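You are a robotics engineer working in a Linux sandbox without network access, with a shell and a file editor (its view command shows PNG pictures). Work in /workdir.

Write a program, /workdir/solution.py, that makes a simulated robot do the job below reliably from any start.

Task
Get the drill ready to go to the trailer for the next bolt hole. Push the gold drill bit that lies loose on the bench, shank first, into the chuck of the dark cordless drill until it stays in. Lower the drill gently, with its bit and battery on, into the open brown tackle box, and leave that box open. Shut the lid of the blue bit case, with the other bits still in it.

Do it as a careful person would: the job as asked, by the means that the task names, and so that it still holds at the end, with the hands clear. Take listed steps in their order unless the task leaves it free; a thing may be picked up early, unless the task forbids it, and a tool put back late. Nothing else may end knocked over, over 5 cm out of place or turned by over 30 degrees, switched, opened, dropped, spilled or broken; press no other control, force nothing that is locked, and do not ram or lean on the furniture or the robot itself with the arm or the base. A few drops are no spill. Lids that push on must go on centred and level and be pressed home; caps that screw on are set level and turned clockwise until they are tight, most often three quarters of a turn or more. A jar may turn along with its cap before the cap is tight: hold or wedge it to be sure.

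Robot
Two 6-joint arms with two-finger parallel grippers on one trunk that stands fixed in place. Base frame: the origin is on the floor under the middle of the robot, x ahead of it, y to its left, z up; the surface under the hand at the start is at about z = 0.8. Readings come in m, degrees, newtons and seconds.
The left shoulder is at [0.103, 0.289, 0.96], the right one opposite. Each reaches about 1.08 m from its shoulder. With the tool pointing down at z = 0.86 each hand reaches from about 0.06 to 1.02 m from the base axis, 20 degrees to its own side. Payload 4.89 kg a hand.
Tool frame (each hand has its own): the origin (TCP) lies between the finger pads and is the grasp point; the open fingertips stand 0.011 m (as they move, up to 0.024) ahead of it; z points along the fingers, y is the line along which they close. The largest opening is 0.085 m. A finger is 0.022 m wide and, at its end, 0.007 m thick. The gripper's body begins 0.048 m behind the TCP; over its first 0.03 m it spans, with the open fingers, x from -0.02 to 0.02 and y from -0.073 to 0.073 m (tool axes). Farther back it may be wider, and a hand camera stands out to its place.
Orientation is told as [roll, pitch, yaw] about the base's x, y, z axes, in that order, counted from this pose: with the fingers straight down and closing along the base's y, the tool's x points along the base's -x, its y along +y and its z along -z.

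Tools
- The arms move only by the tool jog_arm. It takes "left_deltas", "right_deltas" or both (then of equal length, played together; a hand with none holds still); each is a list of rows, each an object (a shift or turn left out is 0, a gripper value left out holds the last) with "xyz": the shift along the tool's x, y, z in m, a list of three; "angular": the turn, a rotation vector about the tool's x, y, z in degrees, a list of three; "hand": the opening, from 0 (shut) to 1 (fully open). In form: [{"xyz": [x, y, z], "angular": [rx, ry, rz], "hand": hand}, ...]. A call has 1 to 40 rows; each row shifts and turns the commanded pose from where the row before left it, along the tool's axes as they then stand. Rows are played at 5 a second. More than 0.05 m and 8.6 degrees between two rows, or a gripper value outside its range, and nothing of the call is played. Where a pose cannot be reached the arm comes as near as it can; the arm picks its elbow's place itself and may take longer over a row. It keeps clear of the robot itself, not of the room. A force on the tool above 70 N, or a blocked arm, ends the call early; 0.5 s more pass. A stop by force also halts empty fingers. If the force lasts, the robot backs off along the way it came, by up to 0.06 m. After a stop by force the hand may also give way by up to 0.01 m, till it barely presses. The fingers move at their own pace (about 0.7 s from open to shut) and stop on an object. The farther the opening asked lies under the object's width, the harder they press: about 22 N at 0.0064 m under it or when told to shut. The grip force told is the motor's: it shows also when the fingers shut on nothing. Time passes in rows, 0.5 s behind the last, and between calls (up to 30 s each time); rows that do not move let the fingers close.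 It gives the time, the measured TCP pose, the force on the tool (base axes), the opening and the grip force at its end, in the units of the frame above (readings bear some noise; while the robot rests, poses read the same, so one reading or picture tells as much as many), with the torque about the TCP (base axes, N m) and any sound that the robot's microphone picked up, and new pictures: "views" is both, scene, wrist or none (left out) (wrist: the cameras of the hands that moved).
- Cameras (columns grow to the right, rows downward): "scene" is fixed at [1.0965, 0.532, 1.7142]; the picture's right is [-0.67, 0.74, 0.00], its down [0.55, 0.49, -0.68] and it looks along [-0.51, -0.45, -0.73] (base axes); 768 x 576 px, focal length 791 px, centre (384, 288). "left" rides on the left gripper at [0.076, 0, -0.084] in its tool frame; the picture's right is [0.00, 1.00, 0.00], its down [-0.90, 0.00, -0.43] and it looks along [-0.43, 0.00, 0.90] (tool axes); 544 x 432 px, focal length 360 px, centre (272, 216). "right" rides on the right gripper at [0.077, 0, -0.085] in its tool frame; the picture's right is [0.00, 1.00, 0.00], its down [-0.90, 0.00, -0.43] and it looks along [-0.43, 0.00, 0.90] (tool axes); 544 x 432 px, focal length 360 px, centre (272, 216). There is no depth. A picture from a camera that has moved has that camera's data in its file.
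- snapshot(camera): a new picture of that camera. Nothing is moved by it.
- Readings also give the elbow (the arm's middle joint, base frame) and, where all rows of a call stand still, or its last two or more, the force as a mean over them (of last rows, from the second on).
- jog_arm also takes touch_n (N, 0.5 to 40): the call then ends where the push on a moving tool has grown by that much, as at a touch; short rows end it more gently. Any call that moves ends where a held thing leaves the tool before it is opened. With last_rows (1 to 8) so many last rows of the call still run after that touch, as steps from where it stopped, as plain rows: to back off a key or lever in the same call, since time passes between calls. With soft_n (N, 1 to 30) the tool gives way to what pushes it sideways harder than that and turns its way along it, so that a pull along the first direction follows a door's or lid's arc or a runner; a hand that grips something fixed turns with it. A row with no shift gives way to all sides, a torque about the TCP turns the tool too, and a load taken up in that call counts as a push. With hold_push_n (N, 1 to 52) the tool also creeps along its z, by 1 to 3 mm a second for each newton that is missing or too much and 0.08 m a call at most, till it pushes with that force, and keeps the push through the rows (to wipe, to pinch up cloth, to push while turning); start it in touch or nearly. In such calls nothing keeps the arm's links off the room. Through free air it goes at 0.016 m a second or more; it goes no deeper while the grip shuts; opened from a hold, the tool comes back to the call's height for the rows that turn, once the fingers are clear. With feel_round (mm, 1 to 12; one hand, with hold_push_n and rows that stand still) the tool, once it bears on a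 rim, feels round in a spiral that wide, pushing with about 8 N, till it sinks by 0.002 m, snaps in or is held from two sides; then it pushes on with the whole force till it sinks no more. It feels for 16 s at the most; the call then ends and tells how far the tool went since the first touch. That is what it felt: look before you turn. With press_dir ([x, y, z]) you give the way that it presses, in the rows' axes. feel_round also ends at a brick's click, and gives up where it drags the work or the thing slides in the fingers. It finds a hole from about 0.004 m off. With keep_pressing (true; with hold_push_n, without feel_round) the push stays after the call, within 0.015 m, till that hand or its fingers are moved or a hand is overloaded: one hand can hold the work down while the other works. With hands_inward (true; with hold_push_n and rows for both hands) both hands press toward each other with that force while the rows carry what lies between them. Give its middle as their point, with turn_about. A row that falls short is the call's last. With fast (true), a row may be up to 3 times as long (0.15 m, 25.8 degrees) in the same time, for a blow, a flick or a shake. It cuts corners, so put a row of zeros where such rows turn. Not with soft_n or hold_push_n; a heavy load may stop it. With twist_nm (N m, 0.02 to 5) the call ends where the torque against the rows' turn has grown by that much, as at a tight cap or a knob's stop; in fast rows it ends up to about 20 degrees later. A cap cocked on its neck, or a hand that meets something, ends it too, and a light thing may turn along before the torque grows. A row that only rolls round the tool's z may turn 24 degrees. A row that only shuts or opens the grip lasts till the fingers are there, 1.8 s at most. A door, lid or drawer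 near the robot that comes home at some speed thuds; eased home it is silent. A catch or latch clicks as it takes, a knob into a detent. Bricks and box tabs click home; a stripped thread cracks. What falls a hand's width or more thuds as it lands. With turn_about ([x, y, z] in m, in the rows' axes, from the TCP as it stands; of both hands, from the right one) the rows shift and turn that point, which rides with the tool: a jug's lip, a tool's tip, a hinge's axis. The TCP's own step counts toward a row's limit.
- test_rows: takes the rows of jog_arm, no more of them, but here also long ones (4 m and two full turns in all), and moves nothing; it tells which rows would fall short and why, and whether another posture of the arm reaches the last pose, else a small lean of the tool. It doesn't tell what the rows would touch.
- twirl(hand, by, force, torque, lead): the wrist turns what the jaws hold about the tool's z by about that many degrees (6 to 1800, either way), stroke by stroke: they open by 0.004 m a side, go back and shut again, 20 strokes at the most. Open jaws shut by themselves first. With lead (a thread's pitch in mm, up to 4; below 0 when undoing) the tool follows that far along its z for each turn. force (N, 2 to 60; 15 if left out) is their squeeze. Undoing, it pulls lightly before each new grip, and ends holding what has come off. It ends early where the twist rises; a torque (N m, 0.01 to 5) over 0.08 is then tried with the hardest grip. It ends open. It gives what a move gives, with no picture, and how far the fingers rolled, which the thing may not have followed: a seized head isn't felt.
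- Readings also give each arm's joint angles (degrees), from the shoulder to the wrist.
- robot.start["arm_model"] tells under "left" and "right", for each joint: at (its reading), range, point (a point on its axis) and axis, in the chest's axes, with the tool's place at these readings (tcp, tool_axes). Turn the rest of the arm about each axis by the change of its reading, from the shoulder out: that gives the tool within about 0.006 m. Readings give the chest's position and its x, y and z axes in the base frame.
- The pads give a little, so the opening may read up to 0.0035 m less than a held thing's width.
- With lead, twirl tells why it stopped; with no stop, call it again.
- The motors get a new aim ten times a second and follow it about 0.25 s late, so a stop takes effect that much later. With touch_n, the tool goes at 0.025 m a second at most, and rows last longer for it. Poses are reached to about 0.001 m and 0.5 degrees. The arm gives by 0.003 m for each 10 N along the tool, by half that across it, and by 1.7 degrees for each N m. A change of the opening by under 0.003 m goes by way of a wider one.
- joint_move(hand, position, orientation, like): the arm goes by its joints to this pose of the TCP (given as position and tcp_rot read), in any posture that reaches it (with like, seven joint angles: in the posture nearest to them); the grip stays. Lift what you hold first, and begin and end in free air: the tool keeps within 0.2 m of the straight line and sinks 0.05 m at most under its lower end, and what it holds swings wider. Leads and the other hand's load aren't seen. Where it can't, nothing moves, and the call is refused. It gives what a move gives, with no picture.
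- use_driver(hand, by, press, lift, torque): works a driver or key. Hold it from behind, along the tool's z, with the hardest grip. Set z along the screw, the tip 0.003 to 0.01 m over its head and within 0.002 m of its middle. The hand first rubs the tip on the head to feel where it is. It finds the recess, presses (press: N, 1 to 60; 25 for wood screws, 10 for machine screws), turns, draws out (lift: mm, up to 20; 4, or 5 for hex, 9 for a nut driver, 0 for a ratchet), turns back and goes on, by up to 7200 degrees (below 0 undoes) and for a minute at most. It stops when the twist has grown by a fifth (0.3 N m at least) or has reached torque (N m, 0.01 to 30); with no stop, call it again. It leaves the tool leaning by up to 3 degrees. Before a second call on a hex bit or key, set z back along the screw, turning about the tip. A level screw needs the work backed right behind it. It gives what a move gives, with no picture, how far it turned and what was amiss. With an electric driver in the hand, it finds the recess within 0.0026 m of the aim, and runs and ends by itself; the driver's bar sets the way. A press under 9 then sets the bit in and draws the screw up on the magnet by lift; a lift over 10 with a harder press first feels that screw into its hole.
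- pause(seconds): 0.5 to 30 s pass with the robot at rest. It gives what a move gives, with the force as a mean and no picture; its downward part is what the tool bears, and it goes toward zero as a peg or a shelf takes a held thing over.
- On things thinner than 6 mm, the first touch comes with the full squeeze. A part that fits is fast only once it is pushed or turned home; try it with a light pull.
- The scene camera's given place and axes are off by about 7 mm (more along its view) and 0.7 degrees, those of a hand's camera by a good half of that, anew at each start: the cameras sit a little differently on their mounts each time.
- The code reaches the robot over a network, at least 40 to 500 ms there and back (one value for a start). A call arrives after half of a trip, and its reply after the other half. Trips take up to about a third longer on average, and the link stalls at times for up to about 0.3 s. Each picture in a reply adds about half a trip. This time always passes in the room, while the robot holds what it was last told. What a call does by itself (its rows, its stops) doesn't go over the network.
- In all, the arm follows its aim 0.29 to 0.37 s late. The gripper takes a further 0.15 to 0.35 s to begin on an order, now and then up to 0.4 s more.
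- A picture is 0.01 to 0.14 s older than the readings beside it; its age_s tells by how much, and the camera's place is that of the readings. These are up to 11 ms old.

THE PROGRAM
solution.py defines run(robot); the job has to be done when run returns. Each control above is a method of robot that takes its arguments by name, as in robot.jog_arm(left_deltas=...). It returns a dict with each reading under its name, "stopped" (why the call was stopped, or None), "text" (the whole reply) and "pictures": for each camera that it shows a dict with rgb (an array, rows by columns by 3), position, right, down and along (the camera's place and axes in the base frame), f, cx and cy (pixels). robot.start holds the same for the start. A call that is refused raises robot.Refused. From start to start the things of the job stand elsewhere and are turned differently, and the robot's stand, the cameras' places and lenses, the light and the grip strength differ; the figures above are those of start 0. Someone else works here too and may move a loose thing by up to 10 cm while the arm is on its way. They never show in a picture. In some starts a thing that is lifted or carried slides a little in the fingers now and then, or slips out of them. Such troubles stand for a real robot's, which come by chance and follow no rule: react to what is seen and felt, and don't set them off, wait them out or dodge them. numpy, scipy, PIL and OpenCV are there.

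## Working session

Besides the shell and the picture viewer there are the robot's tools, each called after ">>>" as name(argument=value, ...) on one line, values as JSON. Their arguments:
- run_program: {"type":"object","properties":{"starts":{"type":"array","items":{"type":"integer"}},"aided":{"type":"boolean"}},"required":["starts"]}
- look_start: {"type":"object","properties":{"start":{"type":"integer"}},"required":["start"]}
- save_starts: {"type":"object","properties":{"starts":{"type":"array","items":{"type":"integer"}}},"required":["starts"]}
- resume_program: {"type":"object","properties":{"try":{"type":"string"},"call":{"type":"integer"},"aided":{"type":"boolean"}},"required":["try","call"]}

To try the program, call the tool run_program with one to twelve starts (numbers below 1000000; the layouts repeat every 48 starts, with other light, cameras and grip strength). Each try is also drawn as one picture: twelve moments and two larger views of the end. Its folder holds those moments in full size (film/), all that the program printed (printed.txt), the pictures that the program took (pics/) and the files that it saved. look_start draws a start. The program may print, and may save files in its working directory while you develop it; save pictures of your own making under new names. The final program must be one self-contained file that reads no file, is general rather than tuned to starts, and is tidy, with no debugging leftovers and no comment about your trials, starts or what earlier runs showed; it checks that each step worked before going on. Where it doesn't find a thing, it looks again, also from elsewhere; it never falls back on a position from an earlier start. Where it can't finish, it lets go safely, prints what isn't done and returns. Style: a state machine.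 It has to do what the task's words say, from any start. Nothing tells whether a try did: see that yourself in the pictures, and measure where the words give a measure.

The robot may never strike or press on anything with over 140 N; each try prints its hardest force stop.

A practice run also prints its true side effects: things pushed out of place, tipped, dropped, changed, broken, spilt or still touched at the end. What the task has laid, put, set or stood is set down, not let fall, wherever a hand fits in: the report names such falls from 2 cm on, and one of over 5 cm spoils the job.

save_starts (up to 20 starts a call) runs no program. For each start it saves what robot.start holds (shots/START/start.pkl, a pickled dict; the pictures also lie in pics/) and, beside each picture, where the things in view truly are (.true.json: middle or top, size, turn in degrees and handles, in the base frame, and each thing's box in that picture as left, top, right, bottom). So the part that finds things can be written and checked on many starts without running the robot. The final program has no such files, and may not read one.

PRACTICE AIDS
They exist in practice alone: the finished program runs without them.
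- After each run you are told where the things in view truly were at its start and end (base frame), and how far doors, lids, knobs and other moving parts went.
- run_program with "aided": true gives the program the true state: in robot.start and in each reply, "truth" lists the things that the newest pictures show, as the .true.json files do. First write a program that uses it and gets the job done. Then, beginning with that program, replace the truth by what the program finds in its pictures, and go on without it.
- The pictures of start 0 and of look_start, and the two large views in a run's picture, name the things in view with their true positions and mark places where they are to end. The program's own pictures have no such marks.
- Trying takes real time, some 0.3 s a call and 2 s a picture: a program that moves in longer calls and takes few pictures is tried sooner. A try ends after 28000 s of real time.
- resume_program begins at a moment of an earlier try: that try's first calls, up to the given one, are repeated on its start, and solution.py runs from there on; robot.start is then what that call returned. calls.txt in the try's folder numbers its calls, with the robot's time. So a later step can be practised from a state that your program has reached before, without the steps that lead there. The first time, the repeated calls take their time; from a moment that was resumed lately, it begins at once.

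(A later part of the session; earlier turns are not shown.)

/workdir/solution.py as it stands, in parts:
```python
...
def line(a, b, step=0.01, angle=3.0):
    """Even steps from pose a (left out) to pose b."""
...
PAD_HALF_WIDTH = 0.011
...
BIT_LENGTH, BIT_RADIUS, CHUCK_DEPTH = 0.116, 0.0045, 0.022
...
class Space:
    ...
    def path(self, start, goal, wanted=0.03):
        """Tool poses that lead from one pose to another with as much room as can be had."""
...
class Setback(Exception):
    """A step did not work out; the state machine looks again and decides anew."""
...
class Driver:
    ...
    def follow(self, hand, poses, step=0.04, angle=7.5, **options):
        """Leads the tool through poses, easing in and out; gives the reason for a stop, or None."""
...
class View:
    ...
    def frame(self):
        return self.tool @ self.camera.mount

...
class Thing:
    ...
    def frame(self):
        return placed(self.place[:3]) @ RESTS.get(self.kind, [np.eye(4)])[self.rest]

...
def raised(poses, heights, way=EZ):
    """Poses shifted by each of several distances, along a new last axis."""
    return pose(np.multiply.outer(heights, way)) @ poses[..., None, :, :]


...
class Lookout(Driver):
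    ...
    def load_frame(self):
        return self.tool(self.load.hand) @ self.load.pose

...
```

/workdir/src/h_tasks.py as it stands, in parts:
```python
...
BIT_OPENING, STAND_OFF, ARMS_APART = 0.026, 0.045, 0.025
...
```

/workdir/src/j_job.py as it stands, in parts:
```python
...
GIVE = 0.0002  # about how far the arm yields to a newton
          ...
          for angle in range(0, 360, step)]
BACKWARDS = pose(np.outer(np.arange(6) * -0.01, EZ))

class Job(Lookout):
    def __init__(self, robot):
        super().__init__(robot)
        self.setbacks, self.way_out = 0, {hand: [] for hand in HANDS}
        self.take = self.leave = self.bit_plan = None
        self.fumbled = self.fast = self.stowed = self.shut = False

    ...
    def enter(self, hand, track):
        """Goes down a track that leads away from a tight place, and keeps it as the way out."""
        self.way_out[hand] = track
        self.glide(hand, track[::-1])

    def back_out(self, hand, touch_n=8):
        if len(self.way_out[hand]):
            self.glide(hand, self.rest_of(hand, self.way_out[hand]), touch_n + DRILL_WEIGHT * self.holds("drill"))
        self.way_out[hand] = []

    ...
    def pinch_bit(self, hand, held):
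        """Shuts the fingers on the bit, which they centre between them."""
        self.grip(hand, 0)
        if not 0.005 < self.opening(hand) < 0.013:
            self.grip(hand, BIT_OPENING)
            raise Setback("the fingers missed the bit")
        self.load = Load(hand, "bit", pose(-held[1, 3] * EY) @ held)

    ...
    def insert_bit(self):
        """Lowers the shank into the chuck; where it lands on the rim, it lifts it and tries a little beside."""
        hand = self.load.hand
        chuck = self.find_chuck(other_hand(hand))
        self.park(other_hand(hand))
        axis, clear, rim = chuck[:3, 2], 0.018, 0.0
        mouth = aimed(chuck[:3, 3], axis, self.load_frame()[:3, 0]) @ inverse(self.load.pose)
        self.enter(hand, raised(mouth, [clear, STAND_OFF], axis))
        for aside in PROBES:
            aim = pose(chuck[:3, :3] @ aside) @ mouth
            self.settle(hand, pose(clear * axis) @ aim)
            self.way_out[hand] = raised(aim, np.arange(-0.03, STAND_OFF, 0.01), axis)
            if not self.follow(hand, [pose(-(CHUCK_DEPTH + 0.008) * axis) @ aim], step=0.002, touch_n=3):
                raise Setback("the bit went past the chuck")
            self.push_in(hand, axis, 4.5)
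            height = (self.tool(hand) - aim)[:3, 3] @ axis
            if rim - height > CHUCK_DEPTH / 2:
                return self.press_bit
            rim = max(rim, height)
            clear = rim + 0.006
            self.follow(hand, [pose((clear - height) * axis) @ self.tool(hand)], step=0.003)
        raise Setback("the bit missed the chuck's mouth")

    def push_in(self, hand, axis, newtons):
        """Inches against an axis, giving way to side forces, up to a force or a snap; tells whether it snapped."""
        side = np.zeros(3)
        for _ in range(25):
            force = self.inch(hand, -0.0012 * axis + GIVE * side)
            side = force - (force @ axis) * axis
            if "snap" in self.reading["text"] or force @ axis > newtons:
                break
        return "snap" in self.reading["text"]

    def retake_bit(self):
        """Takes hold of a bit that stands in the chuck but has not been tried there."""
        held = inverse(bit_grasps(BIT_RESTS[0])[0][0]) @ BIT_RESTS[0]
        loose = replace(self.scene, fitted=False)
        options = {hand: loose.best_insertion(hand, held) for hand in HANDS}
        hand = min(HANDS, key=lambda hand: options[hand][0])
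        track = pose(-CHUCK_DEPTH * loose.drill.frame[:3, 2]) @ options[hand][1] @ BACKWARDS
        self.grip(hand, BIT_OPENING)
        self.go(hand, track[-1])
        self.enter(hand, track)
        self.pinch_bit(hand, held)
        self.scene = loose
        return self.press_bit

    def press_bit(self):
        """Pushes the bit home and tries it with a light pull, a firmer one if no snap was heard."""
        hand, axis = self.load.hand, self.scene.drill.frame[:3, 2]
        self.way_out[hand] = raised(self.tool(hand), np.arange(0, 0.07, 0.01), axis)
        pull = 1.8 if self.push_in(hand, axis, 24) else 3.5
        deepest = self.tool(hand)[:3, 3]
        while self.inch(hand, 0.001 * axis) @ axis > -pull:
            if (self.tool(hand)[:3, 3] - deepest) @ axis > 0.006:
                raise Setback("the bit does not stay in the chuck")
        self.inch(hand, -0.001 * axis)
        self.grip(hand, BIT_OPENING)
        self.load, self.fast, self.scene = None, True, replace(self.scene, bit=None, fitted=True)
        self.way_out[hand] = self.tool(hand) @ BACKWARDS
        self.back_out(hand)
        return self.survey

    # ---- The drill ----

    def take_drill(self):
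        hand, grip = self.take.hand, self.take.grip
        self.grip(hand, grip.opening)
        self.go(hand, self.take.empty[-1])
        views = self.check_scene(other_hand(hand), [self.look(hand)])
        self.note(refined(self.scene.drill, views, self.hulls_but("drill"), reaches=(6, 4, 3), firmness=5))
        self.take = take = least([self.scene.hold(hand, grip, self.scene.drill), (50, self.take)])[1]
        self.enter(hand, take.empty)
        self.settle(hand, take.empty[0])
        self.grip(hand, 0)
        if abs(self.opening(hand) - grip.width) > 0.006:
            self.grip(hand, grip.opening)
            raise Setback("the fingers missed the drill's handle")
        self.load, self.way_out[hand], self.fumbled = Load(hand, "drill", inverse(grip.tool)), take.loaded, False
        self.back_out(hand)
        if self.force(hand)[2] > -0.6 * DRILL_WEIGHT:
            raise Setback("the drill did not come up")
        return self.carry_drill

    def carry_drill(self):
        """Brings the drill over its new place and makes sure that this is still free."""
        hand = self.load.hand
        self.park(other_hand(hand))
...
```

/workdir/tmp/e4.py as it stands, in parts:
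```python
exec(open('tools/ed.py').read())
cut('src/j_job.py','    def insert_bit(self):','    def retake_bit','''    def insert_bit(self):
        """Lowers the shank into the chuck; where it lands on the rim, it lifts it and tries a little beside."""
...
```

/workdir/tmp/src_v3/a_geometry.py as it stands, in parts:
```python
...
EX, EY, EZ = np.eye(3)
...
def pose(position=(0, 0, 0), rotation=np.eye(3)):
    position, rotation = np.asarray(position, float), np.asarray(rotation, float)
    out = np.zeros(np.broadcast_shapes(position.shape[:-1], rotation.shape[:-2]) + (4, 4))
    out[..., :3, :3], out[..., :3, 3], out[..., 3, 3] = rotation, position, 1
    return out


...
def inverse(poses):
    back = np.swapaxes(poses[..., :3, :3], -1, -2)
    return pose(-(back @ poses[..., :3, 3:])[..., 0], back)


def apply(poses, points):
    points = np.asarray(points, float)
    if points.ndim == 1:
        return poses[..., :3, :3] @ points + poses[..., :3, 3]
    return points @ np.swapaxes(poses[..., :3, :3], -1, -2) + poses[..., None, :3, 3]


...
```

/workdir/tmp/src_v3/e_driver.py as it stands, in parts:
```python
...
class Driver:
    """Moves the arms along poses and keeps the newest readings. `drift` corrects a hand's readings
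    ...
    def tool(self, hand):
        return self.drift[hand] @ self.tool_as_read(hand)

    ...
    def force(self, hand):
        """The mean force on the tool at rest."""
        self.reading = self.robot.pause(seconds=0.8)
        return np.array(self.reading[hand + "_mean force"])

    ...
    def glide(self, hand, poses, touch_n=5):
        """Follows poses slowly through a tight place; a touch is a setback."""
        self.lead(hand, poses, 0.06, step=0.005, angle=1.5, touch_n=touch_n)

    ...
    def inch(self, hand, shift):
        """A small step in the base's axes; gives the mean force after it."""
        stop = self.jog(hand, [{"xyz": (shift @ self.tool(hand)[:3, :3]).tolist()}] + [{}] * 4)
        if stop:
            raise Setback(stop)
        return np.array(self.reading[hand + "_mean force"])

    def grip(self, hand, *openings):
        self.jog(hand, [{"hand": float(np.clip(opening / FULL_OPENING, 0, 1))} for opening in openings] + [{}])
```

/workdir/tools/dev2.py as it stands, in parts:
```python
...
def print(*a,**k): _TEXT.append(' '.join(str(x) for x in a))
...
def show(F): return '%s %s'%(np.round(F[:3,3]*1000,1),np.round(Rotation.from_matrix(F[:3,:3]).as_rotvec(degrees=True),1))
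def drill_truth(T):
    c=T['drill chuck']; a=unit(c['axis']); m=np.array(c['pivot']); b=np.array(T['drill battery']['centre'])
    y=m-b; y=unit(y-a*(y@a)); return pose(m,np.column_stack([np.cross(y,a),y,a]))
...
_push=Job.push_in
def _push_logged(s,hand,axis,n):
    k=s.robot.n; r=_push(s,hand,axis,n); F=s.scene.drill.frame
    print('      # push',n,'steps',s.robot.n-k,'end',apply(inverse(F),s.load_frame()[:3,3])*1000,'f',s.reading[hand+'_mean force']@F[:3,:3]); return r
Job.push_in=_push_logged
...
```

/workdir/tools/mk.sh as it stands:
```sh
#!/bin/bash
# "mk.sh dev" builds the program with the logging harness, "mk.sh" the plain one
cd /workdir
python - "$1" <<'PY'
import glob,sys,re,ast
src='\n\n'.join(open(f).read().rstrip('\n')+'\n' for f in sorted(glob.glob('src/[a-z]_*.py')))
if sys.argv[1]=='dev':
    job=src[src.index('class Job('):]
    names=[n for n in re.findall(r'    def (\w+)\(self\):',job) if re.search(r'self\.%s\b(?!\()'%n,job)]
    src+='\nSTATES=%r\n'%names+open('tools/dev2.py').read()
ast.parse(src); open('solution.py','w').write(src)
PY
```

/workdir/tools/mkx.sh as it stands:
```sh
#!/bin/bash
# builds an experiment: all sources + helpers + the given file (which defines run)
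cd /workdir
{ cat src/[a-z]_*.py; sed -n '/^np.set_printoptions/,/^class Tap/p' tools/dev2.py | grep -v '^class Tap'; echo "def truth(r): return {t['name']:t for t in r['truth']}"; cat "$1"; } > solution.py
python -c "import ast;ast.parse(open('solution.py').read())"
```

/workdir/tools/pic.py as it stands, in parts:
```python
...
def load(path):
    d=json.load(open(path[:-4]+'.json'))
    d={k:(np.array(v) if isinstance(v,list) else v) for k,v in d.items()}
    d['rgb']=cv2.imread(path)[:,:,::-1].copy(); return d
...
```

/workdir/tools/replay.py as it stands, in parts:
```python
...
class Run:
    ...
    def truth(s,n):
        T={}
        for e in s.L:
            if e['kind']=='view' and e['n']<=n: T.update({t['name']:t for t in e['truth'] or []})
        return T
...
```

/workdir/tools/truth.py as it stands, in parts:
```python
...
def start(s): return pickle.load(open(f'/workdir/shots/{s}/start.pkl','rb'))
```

>>> resume_program(try="032_start23", call=78, aided=true)

```text
start 23: the program ran to its end; ended at 222 s after 36 calls; force stops 0; side effects: drill floor bit is still touched; picture: runs/034_start23/film.png
truly, at the start (base frame, m): drill chuck middle [0.65, 0.099, 0.948], turned to -0.0 degrees (shut 0.0, open 360.0); black cordless drill middle [0.668, 0.07, 0.86], turned 31.0 degrees; tackle box top [0.972, -0.08, 0.804], turned -37.0 degrees; blue bit case lid middle [0.737, 0.352, 0.888], turned to 112.0 degrees (shut 0.0, open 112.0); drill speed switch middle [0.62, 0.148, 0.891], slid to 0.0 (shut 0.0, open 0.01); drill clutch ring middle [0.644, 0.109, 0.913], turned to 0.0 degrees (shut 0.0, open 120.0); large drill bit middle [0.505, -0.01, 0.805], turned -135.0 degrees; drill direction switch middle [0.659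, 0.093, 0.873], slid to 0.005 (shut -0.005, open 0.005); drill trigger middle [0.667, 0.07, 0.886], slid to -0.0 (shut 0.0, open 0.008); drill battery middle [0.733, -0.039, 0.864], turned 31.0 degrees
truly, at the end (base frame, m): drill chuck middle [0.649, 0.1, 0.948], turned to -0.0 degrees (shut 0.0, open 360.0); black cordless drill middle [0.667, 0.07, 0.86], turned 31.0 degrees; tackle box top [0.972, -0.08, 0.804], turned -37.0 degrees; blue bit case lid middle [0.737, 0.352, 0.888], turned to 112.0 degrees (shut 0.0, open 112.0); large drill bit middle [0.658, 0.081, 1.011], turned 88.0 degrees; drill clutch ring middle [0.643, 0.11, 0.913], turned to 0.0 degrees (shut 0.0, open 120.0); drill trigger middle [0.667, 0.071, 0.886], slid to -0.0 (shut 0.0, open 0.008); drill speed switch middle [0.62, 0.149, 0.891], slid to 0.0 (shut 0.0, open 0.01); drill direction switch middle [0.659, 0.094, 0.873], slid to 0.005 (shut -0.005, open 0.005); drill battery middle [0.733, -0.038, 0.864], turned 31.0 degrees; thickest drill bit middle [0.771, 0.238, 0.809], turned -135.0 degrees; blue bit case latch middle [0.845, 0.191, 0.818], slid to 0.0 (shut 0.0, open 0.022); thick drill bit middle [0.795, 0.255, 0.808], turned -135.0 degrees; medium drill bit middle [0.82, 0.269, 0.807], turned -135.0 degrees; blue bit case middle [0.811, 0.278, 0.811], turned -135.0 degrees; thin drill bit middle [0.843, 0.286, 0.806], turned -135.0 degrees
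truly, parts that move: drill chuck turns from 0 (shut) to 360 (open) degrees: -0 at the start, -0 to -0 on the way, -0 at the end; blue bit case lid turns from 0 (shut) to 112 (open) degrees: 112 at the start, 112 to 112 on the way, 112 at the end; drill speed switch slides from 0 (shut) to 10 (open) mm: 0 at the start, 0 to 0 on the way, 0 at the end; drill clutch ring turns from 0 (shut) to 120 (open) degrees: 0 at the start, 0 to 0 on the way, 0 at the end; drill direction switch slides from -5 (shut) to 5 (open) mm: 5 at the start, 5 to 5 on the way, 5 at the end; drill trigger slides from 0 (shut) to 8 (open) mm: -0 at the start, -0 to -0 on the way, -0 at the end; blue bit case latch slides from 0 (shut) to 22 (open) mm: 0 at the start, 0 to 0 on the way, 0 at the end
9] [-0.02, -0.02, -0.02] 20.7 False
2 [-20.89  11.05  53.07] [ 0.17  0.04 -0.47] [-0.02, 0.02, 0.0] 20.4 False
3 [-20.9   11.48  51.44] [-0.19 -0.01 -0.55] [0.0, -0.01, -0.03] 20.2 False
4 [-20.85  11.63  49.8 ] [-0.06 -0.35 -0.41] [0.02, 0.02, -0.01] 20.6 False
5 [-20.71  11.3   48.75] [-0.09 -0.55 -0.3 ] [-0.02, 0.03, -0.01] 20.6 False
6 [-20.81  10.78  47.77] [ 0.18 -0.16 -0.25] [-0.03, 0.01, -0.02] 20.9 False
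7 [-20.81  11.59  46.53] [ 0.19 -0.11 -0.58] [0.0, 0.03, -0.03] 21.2 False
8 [-20.82  10.99  45.47] [-0.02 -0.08 -0.43] [-0.02, 0.03, 0.03] 20.6 False
9 [-20.56  11.65  44.29] [ 0.22 -0.45 -0.43] [0.02, 0.02, -0.02] 21.0 False
10 [-20.73  11.32  43.03] [ 0.18 -0.27 -0.4 ] [-0.03, -0.03, 0.01] 20.6 False
11 [-20.63  10.57  42.12] [ 0.05  0.03 -0.53] [-0.01, 0.03, 0.0] 20.5 False
   bit centre in drill [-1.44  0.71 38.89] drill [0. 0. 0.] [0. 0. 0.]
12 [-20.49  11.25  40.41] [ 0.96 -0.35 -0.61] [-0.02, -0.04, 0.01] 20.6 False
13 [-20.14  10.77  39.63] [ 0.37  0.3  -0.59] [0.01, 0.0, 0.0] 21.1 False
14 [-20.16  10.94  39.04] [0.41 0.31 2.16] [0.01, -0.03, -0.01] 20.4 False
   bit centre in drill [-1.44  0.06 37.  ] drill [0. 0. 0.] [0. 0. 0.]
15 [-20.28  11.09  38.88] [ 0.33 -0.37  5.23] [0.01, -0.09, -0.05] 21.4 False
16 [-20.54  11.2   38.73] [0.46 0.02 7.2 ] [0.0, -0.13, -0.09] 20.4 False
17 [-20.98  11.14  38.44] [0.69 0.28 8.65] [-0.01, -0.18, -0.04] 20.5 False
   bit centre in drill [-2.48  0.26 36.82] drill [0. 0. 0.] [-0.5  0.3  0.3]
18 [-20.54  11.04  38.26] [-0.27  0.52 11.27] [0.0, -0.25, -0.09] 20.8 False
19 [-20.38  11.47  36.95] [-0.29 -0.01 12.08] [-0.02, -0.29, -0.05] 20.4 False
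20 [-21.06  11.54  35.87] [-0.06  0.26 12.13] [0.01, -0.27, -0.08] 20.8 False
   bit centre in drill [-0.6   0.7  36.73] drill [-0.9  0.5 -0.2] [-0.3 -0.5  0.3]
21 [-20.67  11.52  34.39] [-0.12 -0.22 11.99] [0.0, -0.23, -0.09] 20.7 False
22 [-20.25  11.26  33.32] [-0.03  0.66 11.68] [0.03, -0.21, -0.06] 20.9 False
23 [-20.87  11.55  31.95] [-0.17  0.24 11.84] [0.02, -0.26, -0.09] 20.2 False
   bit centre in drill [-0.6   0.7  36.73] drill [-0.9  0.5 -0.2] [-0.3 -0.5  0.3]
24 [-20.81  11.72  30.41] [-0.22 -0.28 11.69] [0.0, -0.27, -0.07] 20.9 False
25 [-21.51  12.1   29.12] [-0.12 -0.09 11.36] [-0.02, -0.24, -0.06] 20.8 False
26 [-20.96  11.87  28.03] [ 0.06  0.69 11.62] [0.04, -0.23, -0.06] 21.0 False
   bit centre in drill [-1.98  0.37 36.85] drill [-0.3  1.3 -0.4] [-0.3 -0.5  0.1]
27 [-21.34  11.93  27.16] [ 0.15  0.24 11.17] [0.02, -0.22, -0.04] 20.5 False
```

```bash
cd /workdir && cat runs/034_start23/calls.txt | tail -40 | head -24; cat > tmp/x7.py <<'EOF'
def run(robot):
    d=Driver(robot); T=truth(robot.start) if robot.start.get('truth') else {}
    def tell(name):
        T.update(truth(robot.snapshot(camera='scene'))); G=drill_truth(T); b=T['large drill bit']
        print(name,'bit centre',apply(inverse(G),np.array(b['centre']))*1000,b.get('tilt'),b.get('yaw'),'tool',apply(inverse(G),d.tool(hand)[:3,3])*1000,'drill',show(inverse(F)@G))
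    r=robot.snapshot(camera='scene'); T.update(truth(r))
    F=drill_truth(T); axis=F[:3,2]; hand='right'
    tell('start'); print(inverse(F)@d.tool(hand))
    d.grip(hand,BIT_OPENING); d.force(hand); tell('open'); robot.snapshot(camera='right')
    h=apply(inverse(F),d.tool(hand)[:3,3])[2]
    d.glide(hand,[pose((0.096+0.011+0.008-h)*axis)@d.tool(hand)]); tell('up')
    d.grip(hand,0); robot.snapshot(camera='right')
    side=np.zeros(3)
    for k in range(22):
        f=d.inch(hand,-0.0012*axis+GIVE*side); side=f-(f@axis)*axis
        snap='snap' in d.reading['text']
        print(k,apply(inverse(F),d.tool(hand)[:3,3])*1000,f@F[:3,:3],snap)
        if snap or f@axis>22: break
    tell('end'); robot.snapshot(camera='right')
EOF
tools/mkx.sh tmp/x7.py
```

```text
75 169.4 s jog_arm
76 171.2 s jog_arm
77 172.9 s jog_arm
78 169.8 s snapshot
79 170.0 s snapshot
80 171.9 s jog_arm
81 173.7 s jog_arm
82 175.5 s jog_arm
83 177.3 s jog_arm
84 179.1 s jog_arm
85 180.8 s jog_arm
86 182.6 s jog_arm
87 184.4 s jog_arm
88 186.2 s jog_arm
89 188.0 s jog_arm
90 189.7 s jog_arm
91 191.5 s jog_arm
92 193.3 s jog_arm
93 193.5 s snapshot
94 195.4 s jog_arm
95 197.2 s jog_arm
96 198.9 s jog_arm
97 199.1 s snapshot
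98 201.0 s jog_arm
```

>>> resume_program(try="034_start23", call=98, aided=true)

```text
start 23: the program ran to its end; ended at 254 s after 35 calls; force stops 0; side effects: drill floor bit is still touched; picture: runs/035_start23/film.png
truly, at the start (base frame, m): drill chuck middle [0.65, 0.099, 0.948], turned to -0.0 degrees (shut 0.0, open 360.0); black cordless drill middle [0.668, 0.07, 0.86], turned 31.0 degrees; tackle box top [0.972, -0.08, 0.804], turned -37.0 degrees; blue bit case lid middle [0.737, 0.352, 0.888], turned to 112.0 degrees (shut 0.0, open 112.0); drill speed switch middle [0.62, 0.148, 0.891], slid to 0.0 (shut 0.0, open 0.01); drill clutch ring middle [0.644, 0.109, 0.913], turned to 0.0 degrees (shut 0.0, open 120.0); large drill bit middle [0.505, -0.01, 0.805], turned -135.0 degrees; drill direction switch middle [0.659, 0.093, 0.873], slid to 0.005 (shut -0.005, open 0.005); drill trigger middle [0.667, 0.07, 0.886], slid to -0.0 (shut 0.0, open 0.008); drill battery middle [0.733, -0.039, 0.864], turned 31.0 degrees
truly, at the end (base frame, m): drill chuck middle [0.65, 0.099, 0.948], turned to 0.0 degrees (shut 0.0, open 360.0); black cordless drill middle [0.668, 0.07, 0.86], turned 31.0 degrees; tackle box top [0.972, -0.08, 0.804], turned -37.0 degrees; blue bit case lid middle [0.737, 0.352, 0.888], turned to 112.0 degrees (shut 0.0, open 112.0); large drill bit middle [0.663, 0.08, 1.01], turned 83.0 degrees; drill clutch ring middle [0.644, 0.109, 0.913], turned to 0.0 degrees (shut 0.0, open 120.0); drill trigger middle [0.667, 0.071, 0.886], slid to -0.0 (shut 0.0, open 0.008); drill speed switch middle [0.621, 0.148, 0.891], slid to 0.0 (shut 0.0, open 0.01); drill direction switch middle [0.659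, 0.093, 0.873], slid to 0.005 (shut -0.005, open 0.005); drill battery middle [0.733, -0.038, 0.864], turned 31.0 degrees; thickest drill bit middle [0.771, 0.238, 0.809], turned -135.0 degrees; blue bit case latch middle [0.845, 0.191, 0.818], slid to 0.0 (shut 0.0, open 0.022); thick drill bit middle [0.795, 0.255, 0.808], turned -135.0 degrees; medium drill bit middle [0.82, 0.269, 0.807], turned -135.0 degrees; blue bit case middle [0.811, 0.278, 0.811], turned -135.0 degrees; thin drill bit middle [0.843, 0.286, 0.806], turned -135.0 degrees
truly, parts that move: drill chuck turns from 0 (shut) to 360 (open) degrees: -0 at the start, -0 to -0 on the way, 0 at the end; blue bit case lid turns from 0 (shut) to 112 (open) degrees: 112 at the start, 112 to 112 on the way, 112 at the end; drill speed switch slides from 0 (shut) to 10 (open) mm: 0 at the start, 0 to 0 on the way, 0 at the end; drill clutch ring turns from 0 (shut) to 120 (open) degrees: 0 at the start, 0 to 0 on the way, 0 at the end; drill direction switch slides from -5 (shut) to 5 (open) mm: 5 at the start, 5 to 5 on the way, 5 at the end; drill trigger slides from 0 (shut) to 8 (open) mm: -0 at the start, -0 to -0 on the way, -0 at the end; blue bit case latch slides from 0 (shut) to 22 (open) mm: 0 at the start, 0 to 0 on the way, 0 at the end
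start bit centre [-2.29  0.55 36.83] 18 88.0 tool [-20.74  11.33  38.37] drill [0. 0. 0.] [0. 0. 0.]
[[-0.11  0.49  0.86 -0.02]
 [ 0.07  0.87 -0.49  0.01]
 [-0.99  0.01 -0.13  0.04]
 [ 0.    0.    0.    1.  ]]
open bit centre [ 0.28 -1.24 36.39] 21 84.0 tool [-20.62  11.37  38.48] drill [0. 0. 0.] [-0.  -0.   0.2]
up bit centre [ 0.28 -1.24 36.39] 21 84.0 tool [-19.98  11.19 114.5 ] drill [0. 0. 0.] [-0.  -0.   0.2]
0 [-20.12  10.64 113.61] [-0.29 -0.03  0.03] False
1 [-19.79  10.43 112.52] [0.04 0.04 0.05] False
2 [-19.97  11.06 111.14] [ 0.18 -0.12 -0.15] False
3 [-20.08  10.6  110.34] [ 0.3  -0.24 -0.03] False
4 [-20.4   11.23 109.07] [ 0.2   0.1  -0.12] False
5 [-20.4   10.97 108.31] [-0.12  0.07  0.13] False
6 [-20.34  10.47 106.58] [-0.17  0.42  1.14] False
7 [-20.55  10.99 105.56] [-0.14 -0.09 -0.15] False
8 [-20.5   10.68 104.39] [-0.14 -0.08  0.01] False
9 [-20.59  11.06 102.46] [-0.29  0.04 -0.1 ] False
10 [-20.63  10.9  101.57] [0.08 0.15 0.27] False
11 [-19.85  10.69 100.58] [-0.21  0.13 -0.01] False
12 [-19.87  11.25  99.33] [ 0.08  0.1  -0.14] False
13 [-20.18  11.02  98.46] [-0.4   0.18  0.25] False
14 [-20.29  10.87  97.45] [-0.2   0.48  0.12] False
15 [-20.39  11.49  96.18] [-0.32 -0.01  0.19] False
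16 [-20.6   11.39  95.15] [-0.23 -0.06  0.07] False
17 [-20.77  11.45  93.23] [-0.15 -0.05  0.01] False
18 [-20.85  11.27  92.55] [-0.34  0.18  0.3 ] False
19 [-20.97  11.03  91.26] [-0.17  0.32  0.13] False
20 [-21.33  11.89  90.22] [-0.44  0.01  0.2 ] False
21 [-21.24  11.15  88.25] [-0.43  0.29  0.36] False
end bit centre [ 1.13 -1.73 36.56] 22 83.0 tool [-21.21  11.21  88.25] drill [0. 0. 0.] [-0.  -0.   0.2]
```

```bash
cd /workdir && ls runs/035_start23/pics | head -30; cat tools/montage.py | head -20
```

```text
126_scene.json
126_scene.png
127_scene.json
127_scene.png
130_scene.json
130_scene.png
131_right.json
131_right.png
134_scene.json
134_scene.png
136_right.json
136_right.png
162_scene.json
162_scene.png
163_right.json
163_right.png
import sys, cv2, numpy as np
def montage(files, out, cols, scale=1.0, labels=None):
    ims=[cv2.imread(f) if isinstance(f,str) else f for f in files]
    ims=[cv2.resize(i,None,fx=scale,fy=scale,interpolation=cv2.INTER_AREA if scale<1 else cv2.INTER_CUBIC) for i in ims]
    h=max(i.shape[0] for i in ims); w=max(i.shape[1] for i in ims)
    rows=(len(ims)+cols-1)//cols
    M=np.zeros((rows*h,cols*w,3),np.uint8)
    for k,i in enumerate(ims):
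        i=i.copy()
        if labels: cv2.putText(i,str(labels[k]),(5,22),cv2.FONT_HERSHEY_SIMPLEX,0.7,(0,255,255),2)
        M[(k//cols)*h:(k//cols)*h+i.shape[0],(k%cols)*w:(k%cols)*w+i.shape[1]]=i
    cv2.imwrite(out,M)
if __name__=='__main__':
    out=sys.argv[1]; cols=int(sys.argv[2]); sc=float(sys.argv[3])
    montage(sys.argv[4:],out,cols,sc,[f.split('/')[-1][:-4] for f in sys.argv[4:]])
```

```bash
cd /workdir && P=runs/035_start23/pics; python tools/montage.py tmp/m.png 3 0.9 $P/131_right.png $P/136_right.png $P/163_right.png; python - <<'EOF'
import cv2,numpy as np
P='/workdir/runs/035_start23/pics/'
ims=[cv2.resize(cv2.imread(P+n)[140:380,230:470],None,fx=2,fy=2,interpolation=cv2.INTER_CUBIC) for n in ('130_scene.png','134_scene.png','162_scene.png')]
a=np.hstack(ims); m=cv2.imread('/workdir/tmp/m.png'); w=max(a.shape[1],m.shape[1])
pad=lambda i: np.pad(i,((0,0),(0,w-i.shape[1]),(0,0)))
cv2.imwrite('/workdir/tmp/m.png',np.vstack([pad(m),pad(a)]))
EOF
```

```text
(no output)
```

View /workdir/tmp/m.png

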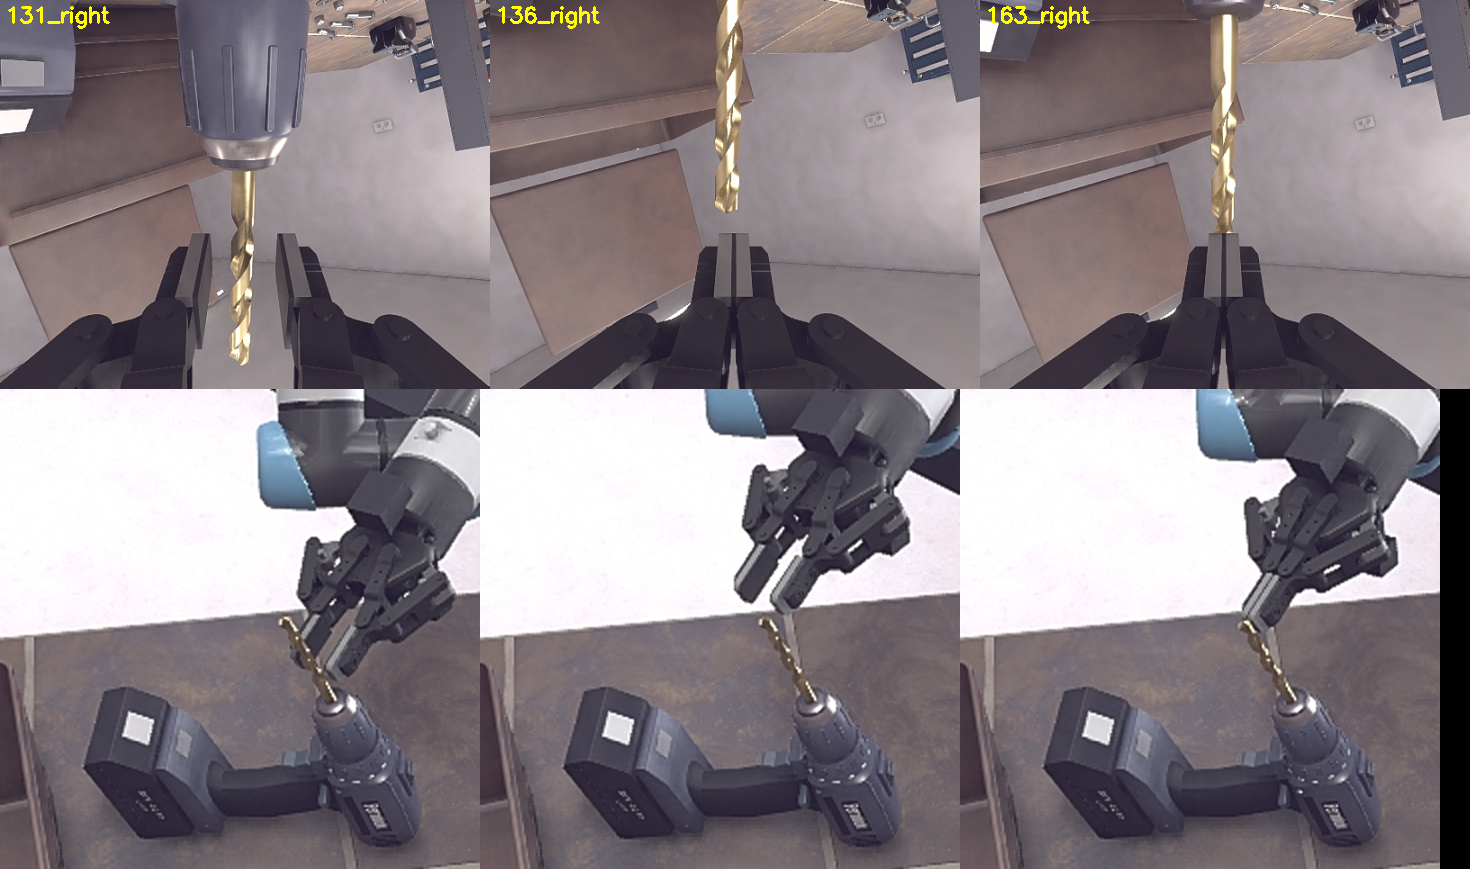

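```bash
cd /workdir && python - <<'EOF'
s=open('tmp/x7.py').read()
s=s.replace("""    d.grip(hand,0); robot.snapshot(camera='right')
""","""    d.grip(hand,0)
    t=d.tool(hand); goal=pose(apply(F,(0,-0.005,0.096+0.011+0.008)),t[:3,:3])@pose(-0.006*EZ)
    d.glide(hand,[goal]); tell('over'); robot.snapshot(camera='right')
""")
open('tmp/x7.py','w').write(s)
EOF
tools/mkx.sh tmp/x7.py
```

```text
(no output)
```

>>> resume_program(try="034_start23", call=98, aided=true)

```text
start 23: the program ran to its end; ended at 242 s after 29 calls; force stops 0; side effects: drill floor bit is still touched; picture: runs/036_start23/film.png
truly, at the start (base frame, m): drill chuck middle [0.65, 0.099, 0.948], turned to -0.0 degrees (shut 0.0, open 360.0); black cordless drill middle [0.668, 0.07, 0.86], turned 31.0 degrees; tackle box top [0.972, -0.08, 0.804], turned -37.0 degrees; blue bit case lid middle [0.737, 0.352, 0.888], turned to 112.0 degrees (shut 0.0, open 112.0); drill speed switch middle [0.62, 0.148, 0.891], slid to 0.0 (shut 0.0, open 0.01); drill clutch ring middle [0.644, 0.109, 0.913], turned to 0.0 degrees (shut 0.0, open 120.0); large drill bit middle [0.505, -0.01, 0.805], turned -135.0 degrees; drill direction switch middle [0.659, 0.093, 0.873], slid to 0.005 (shut -0.005, open 0.005); drill trigger middle [0.667, 0.07, 0.886], slid to -0.0 (shut 0.0, open 0.008); drill battery middle [0.733, -0.039, 0.864], turned 31.0 degrees
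truly, at the end (base frame, m): drill chuck middle [0.649, 0.099, 0.948], turned to -0.1 degrees (shut 0.0, open 360.0); black cordless drill middle [0.667, 0.07, 0.86], turned 31.0 degrees; tackle box top [0.972, -0.08, 0.804], turned -37.0 degrees; blue bit case lid middle [0.737, 0.352, 0.888], turned to 112.0 degrees (shut 0.0, open 112.0); large drill bit middle [0.661, 0.081, 1.009], turned 84.0 degrees; drill clutch ring middle [0.643, 0.11, 0.913], turned to 0.0 degrees (shut 0.0, open 120.0); drill trigger middle [0.667, 0.071, 0.886], slid to -0.0 (shut 0.0, open 0.008); drill direction switch middle [0.659, 0.094, 0.873], slid to 0.005 (shut -0.005, open 0.005); drill battery middle [0.733, -0.038, 0.864], turned 31.0 degrees; thickest drill bit middle [0.771, 0.238, 0.809], turned -135.0 degrees; blue bit case latch middle [0.845, 0.191, 0.818], slid to 0.0 (shut 0.0, open 0.022); thick drill bit middle [0.795, 0.255, 0.808], turned -135.0 degrees; medium drill bit middle [0.82, 0.269, 0.807], turned -135.0 degrees; blue bit case middle [0.811, 0.278, 0.811], turned -135.0 degrees; brown tackle box middle [0.975, -0.082, 0.895], turned -37.0 degrees; thin drill bit middle [0.843, 0.286, 0.806], turned -135.0 degrees
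truly, parts that move: drill chuck turns from 0 (shut) to 360 (open) degrees: -0 at the start, -0.1 to -0 on the way, -0.1 at the end; blue bit case lid turns from 0 (shut) to 112 (open) degrees: 112 at the start, 112 to 112 on the way, 112 at the end; drill speed switch slides from 0 (shut) to 10 (open) mm: 0 at the start, 0 to 0 on the way, 0 at the end; drill clutch ring turns from 0 (shut) to 120 (open) degrees: 0 at the start, 0 to 0 on the way, 0 at the end; drill direction switch slides from -5 (shut) to 5 (open) mm: 5 at the start, 5 to 5 on the way, 5 at the end; drill trigger slides from 0 (shut) to 8 (open) mm: -0 at the start, -0 to -0 on the way, -0 at the end; blue bit case latch slides from 0 (shut) to 22 (open) mm: 0 at the start, 0 to 0 on the way, 0 at the end
start bit centre [-2.29  0.55 36.83] 18 88.0 tool [-20.74  11.33  38.37] drill [0. 0. 0.] [0. 0. 0.]
[[-0.11  0.49  0.86 -0.02]
 [ 0.07  0.87 -0.49  0.01]
 [-0.99  0.01 -0.13  0.04]
 [ 0.    0.    0.    1.  ]]
open bit centre [ 0.28 -1.24 36.39] 21 84.0 tool [-20.62  11.37  38.48] drill [0. 0. 0.] [-0.  -0.   0.2]
up bit centre [ 0.28 -1.24 36.39] 21 84.0 tool [-20.39  10.93 114.06] drill [0. 0. 0.] [-0.  -0.   0.2]
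over bit centre [ 0.28 -1.24 36.39] 21 84.0 tool [ -5.02  -2.11 116.24] drill [0. 0. 0.] [-0.  -0.   0.2]
0 [ -4.79  -2.5  115.2 ] [0.04 0.05 0.06] False
1 [ -5.08  -2.   113.97] [ 0.11 -0.12  0.14] False
2 [ -5.08  -2.56 112.36] [-0.29 -0.05 -0.08] False
3 [ -5.27  -1.96 110.89] [-0.03  0.14  0.08] False
4 [ -5.4   -2.22 110.24] [-0.12  0.08  0.14] False
5 [ -5.28  -1.69 108.78] [-0.1   0.28  0.14] False
6 [ -5.5   -2.03 107.74] [-0.27  0.13 -0.11] False
7 [ -5.28  -2.31 106.99] [-0.14 -0.2   0.08] False
8 [ -5.55  -1.95 106.44] [0.07 0.22 2.76] False
9 [ -5.5   -1.9  106.32] [ 0.03 -0.25  5.33] False
10 [ -5.45  -1.85 106.2 ] [-0.05 -0.01  8.07] False
11 [ -4.97  -2.08 106.06] [ 0.24 -0.24  9.74] False
12 [ -5.74  -1.71 105.72] [-0.   -0.16 12.28] False
13 [ -5.58  -0.46 104.98] [ 0.71  1.4  12.97] True
end bit centre [ 1.09 -0.93 35.16] 20 84.0 tool [ -3.83  -1.44 105.18] drill [-0.9  0.5 -0.2] [-0.3 -0.5  0.3]
```

```bash
cd /workdir && cat tools/ed.py && rm -rf tmp/src_v4 && cp -r src tmp/src_v4 && python - <<'EOF'
import sys; sys.path.insert(0,'tools')
s=open('src/j_job.py').read()
a=s.index("    def push_in(self"); b=s.index("    def retake_bit")
s=s[:a]+'''    def push_in(self, hand, axis, newtons, steps):
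        """Inches against an axis, giving way to side forces, up to a force or a snap; tells whether it snapped."""
        side = np.zeros(3)
        for _ in range(steps):
            force = self.inch(hand, -0.0012 * axis + GIVE * side)
            side = force - (force @ axis) * axis
            if "snap" in self.reading["text"] or force @ axis > newtons:
                break
        return "snap" in self.reading["text"]

'''+s[b:]
s=s.replace("self.push_in(hand, axis, 4.5)","self.push_in(hand, axis, 4.5, steps=25)")
a=s.index("    def press_bit(self"); b=s.index("    # ---- The drill")
s=s[:a]+'''    def press_bit(self):
        """Pushes the bit home, unless it slides through the fingers first."""
        hand, axis = self.load.hand, self.scene.drill.frame[:3, 2]
        self.way_out[hand] = raised(self.tool(hand), np.arange(0, 0.07, 0.01), axis)
        self.snapped = self.push_in(hand, axis, 20, steps=8)
        return self.try_bit if self.snapped else self.press_tip

    def press_tip(self):
        """Lets go of the bit, presses on its tip with the side of the shut fingers and takes hold again."""
        hand, held, drill = self.load.hand, self.load.pose, self.scene.drill.frame
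        holding, axis = self.tool(hand), drill[:3, 2]
        on_tip = pose(apply(drill, LEANING_TIP + PAD_HALF_WIDTH * EZ), holding[:3, :3]) @ pose(-0.006 * EZ)
        self.grip(hand, BIT_OPENING)
        self.load, track = None, line(holding, pose(0.02 * axis) @ on_tip)
        self.way_out[hand] = track
        self.glide(hand, track)
        self.grip(hand, 0)
        if not self.follow(hand, [pose(-0.006 * axis) @ on_tip], step=0.002, touch_n=3):
            raise Setback("the fingers missed the bit's tip")
        self.snapped = self.push_in(hand, axis, 20, steps=12)
        self.follow(hand, track[-1:], step=0.003)
        self.grip(hand, BIT_OPENING)
        self.enter(hand, [holding, *track])
        self.pinch_bit(hand, held)
        return self.try_bit

    def try_bit(self):
        """Tries the bit with a light pull, a firmer one if no snap was heard, and lets go of it."""
        hand, axis = self.load.hand, self.scene.drill.frame[:3, 2]
        self.way_out[hand] = raised(self.tool(hand), np.arange(0, 0.07, 0.01), axis)
        deepest = self.tool(hand)[:3, 3]
        while self.inch(hand, 0.001 * axis) @ axis > (-1.8 if self.snapped else -3.5):
            if (self.tool(hand)[:3, 3] - deepest) @ axis > 0.006:
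                raise Setback("the bit does not stay in the chuck")
        self.inch(hand, -0.001 * axis)
        self.grip(hand, BIT_OPENING)
        self.load, self.fast, self.scene = None, True, replace(self.scene, bit=None, fitted=True)
        self.way_out[hand] = self.tool(hand) @ BACKWARDS
        self.back_out(hand)
        return self.survey

'''+s[b:]
s=s.replace("self.fumbled = self.fast = self.stowed = self.shut = False","self.fumbled = self.snapped = self.fast = self.stowed = self.shut = False")
s=s.replace("BACKWARDS = pose(","LEANING_TIP = np.array([0, -0.004, BIT_LENGTH - CHUCK_DEPTH + 0.001])  # of a bit that is loose in the chuck\nBACKWARDS = pose(")
open('src/j_job.py','w').write(s)
s=open('tools/dev2.py').read()
s=s.replace("def _push_logged(s,hand,axis,n):","def _push_logged(s,hand,axis,n,steps):").replace("r=_push(s,hand,axis,n)","r=_push(s,hand,axis,n,steps)")
s=s.replace("apply(inverse(F),s.load_frame()[:3,3])*1000,'f',s.reading[hand+'_mean force']@F[:3,:3])","apply(inverse(F),(s.load_frame() if s.load else s.tool(hand))[:3,3])*1000,'f',s.reading[hand+'_mean force']@F[:3,:3],'grip',hand,s.reading[hand+'_grip_force'])")
open('tools/dev2.py','w').write(s)
EOF
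tools/mk.sh dev && grep -n "^STATES" solution.py
```

```text
def edit(p,*pairs):
    s=open(p).read()
    for a,b in pairs:
        assert s.count(a)==1,(p,a,s.count(a))
        s=s.replace(a,b)
    open(p,'w').write(s)
def cut(p,a,b,new):
    s=open(p).read(); i=s.index(a); j=s.index(b,i) if b else len(s); open(p,'w').write(s[:i]+new+s[j:])
2015:STATES=['get_ready', 'survey', 'decide', 'recover', 'pick_bit', 'lay_bit_down', 'present_bit', 'insert_bit', 'retake_bit', 'press_bit', 'press_tip', 'try_bit', 'take_drill', 'carry_drill', 'set_drill_down', 'shut_case']
```

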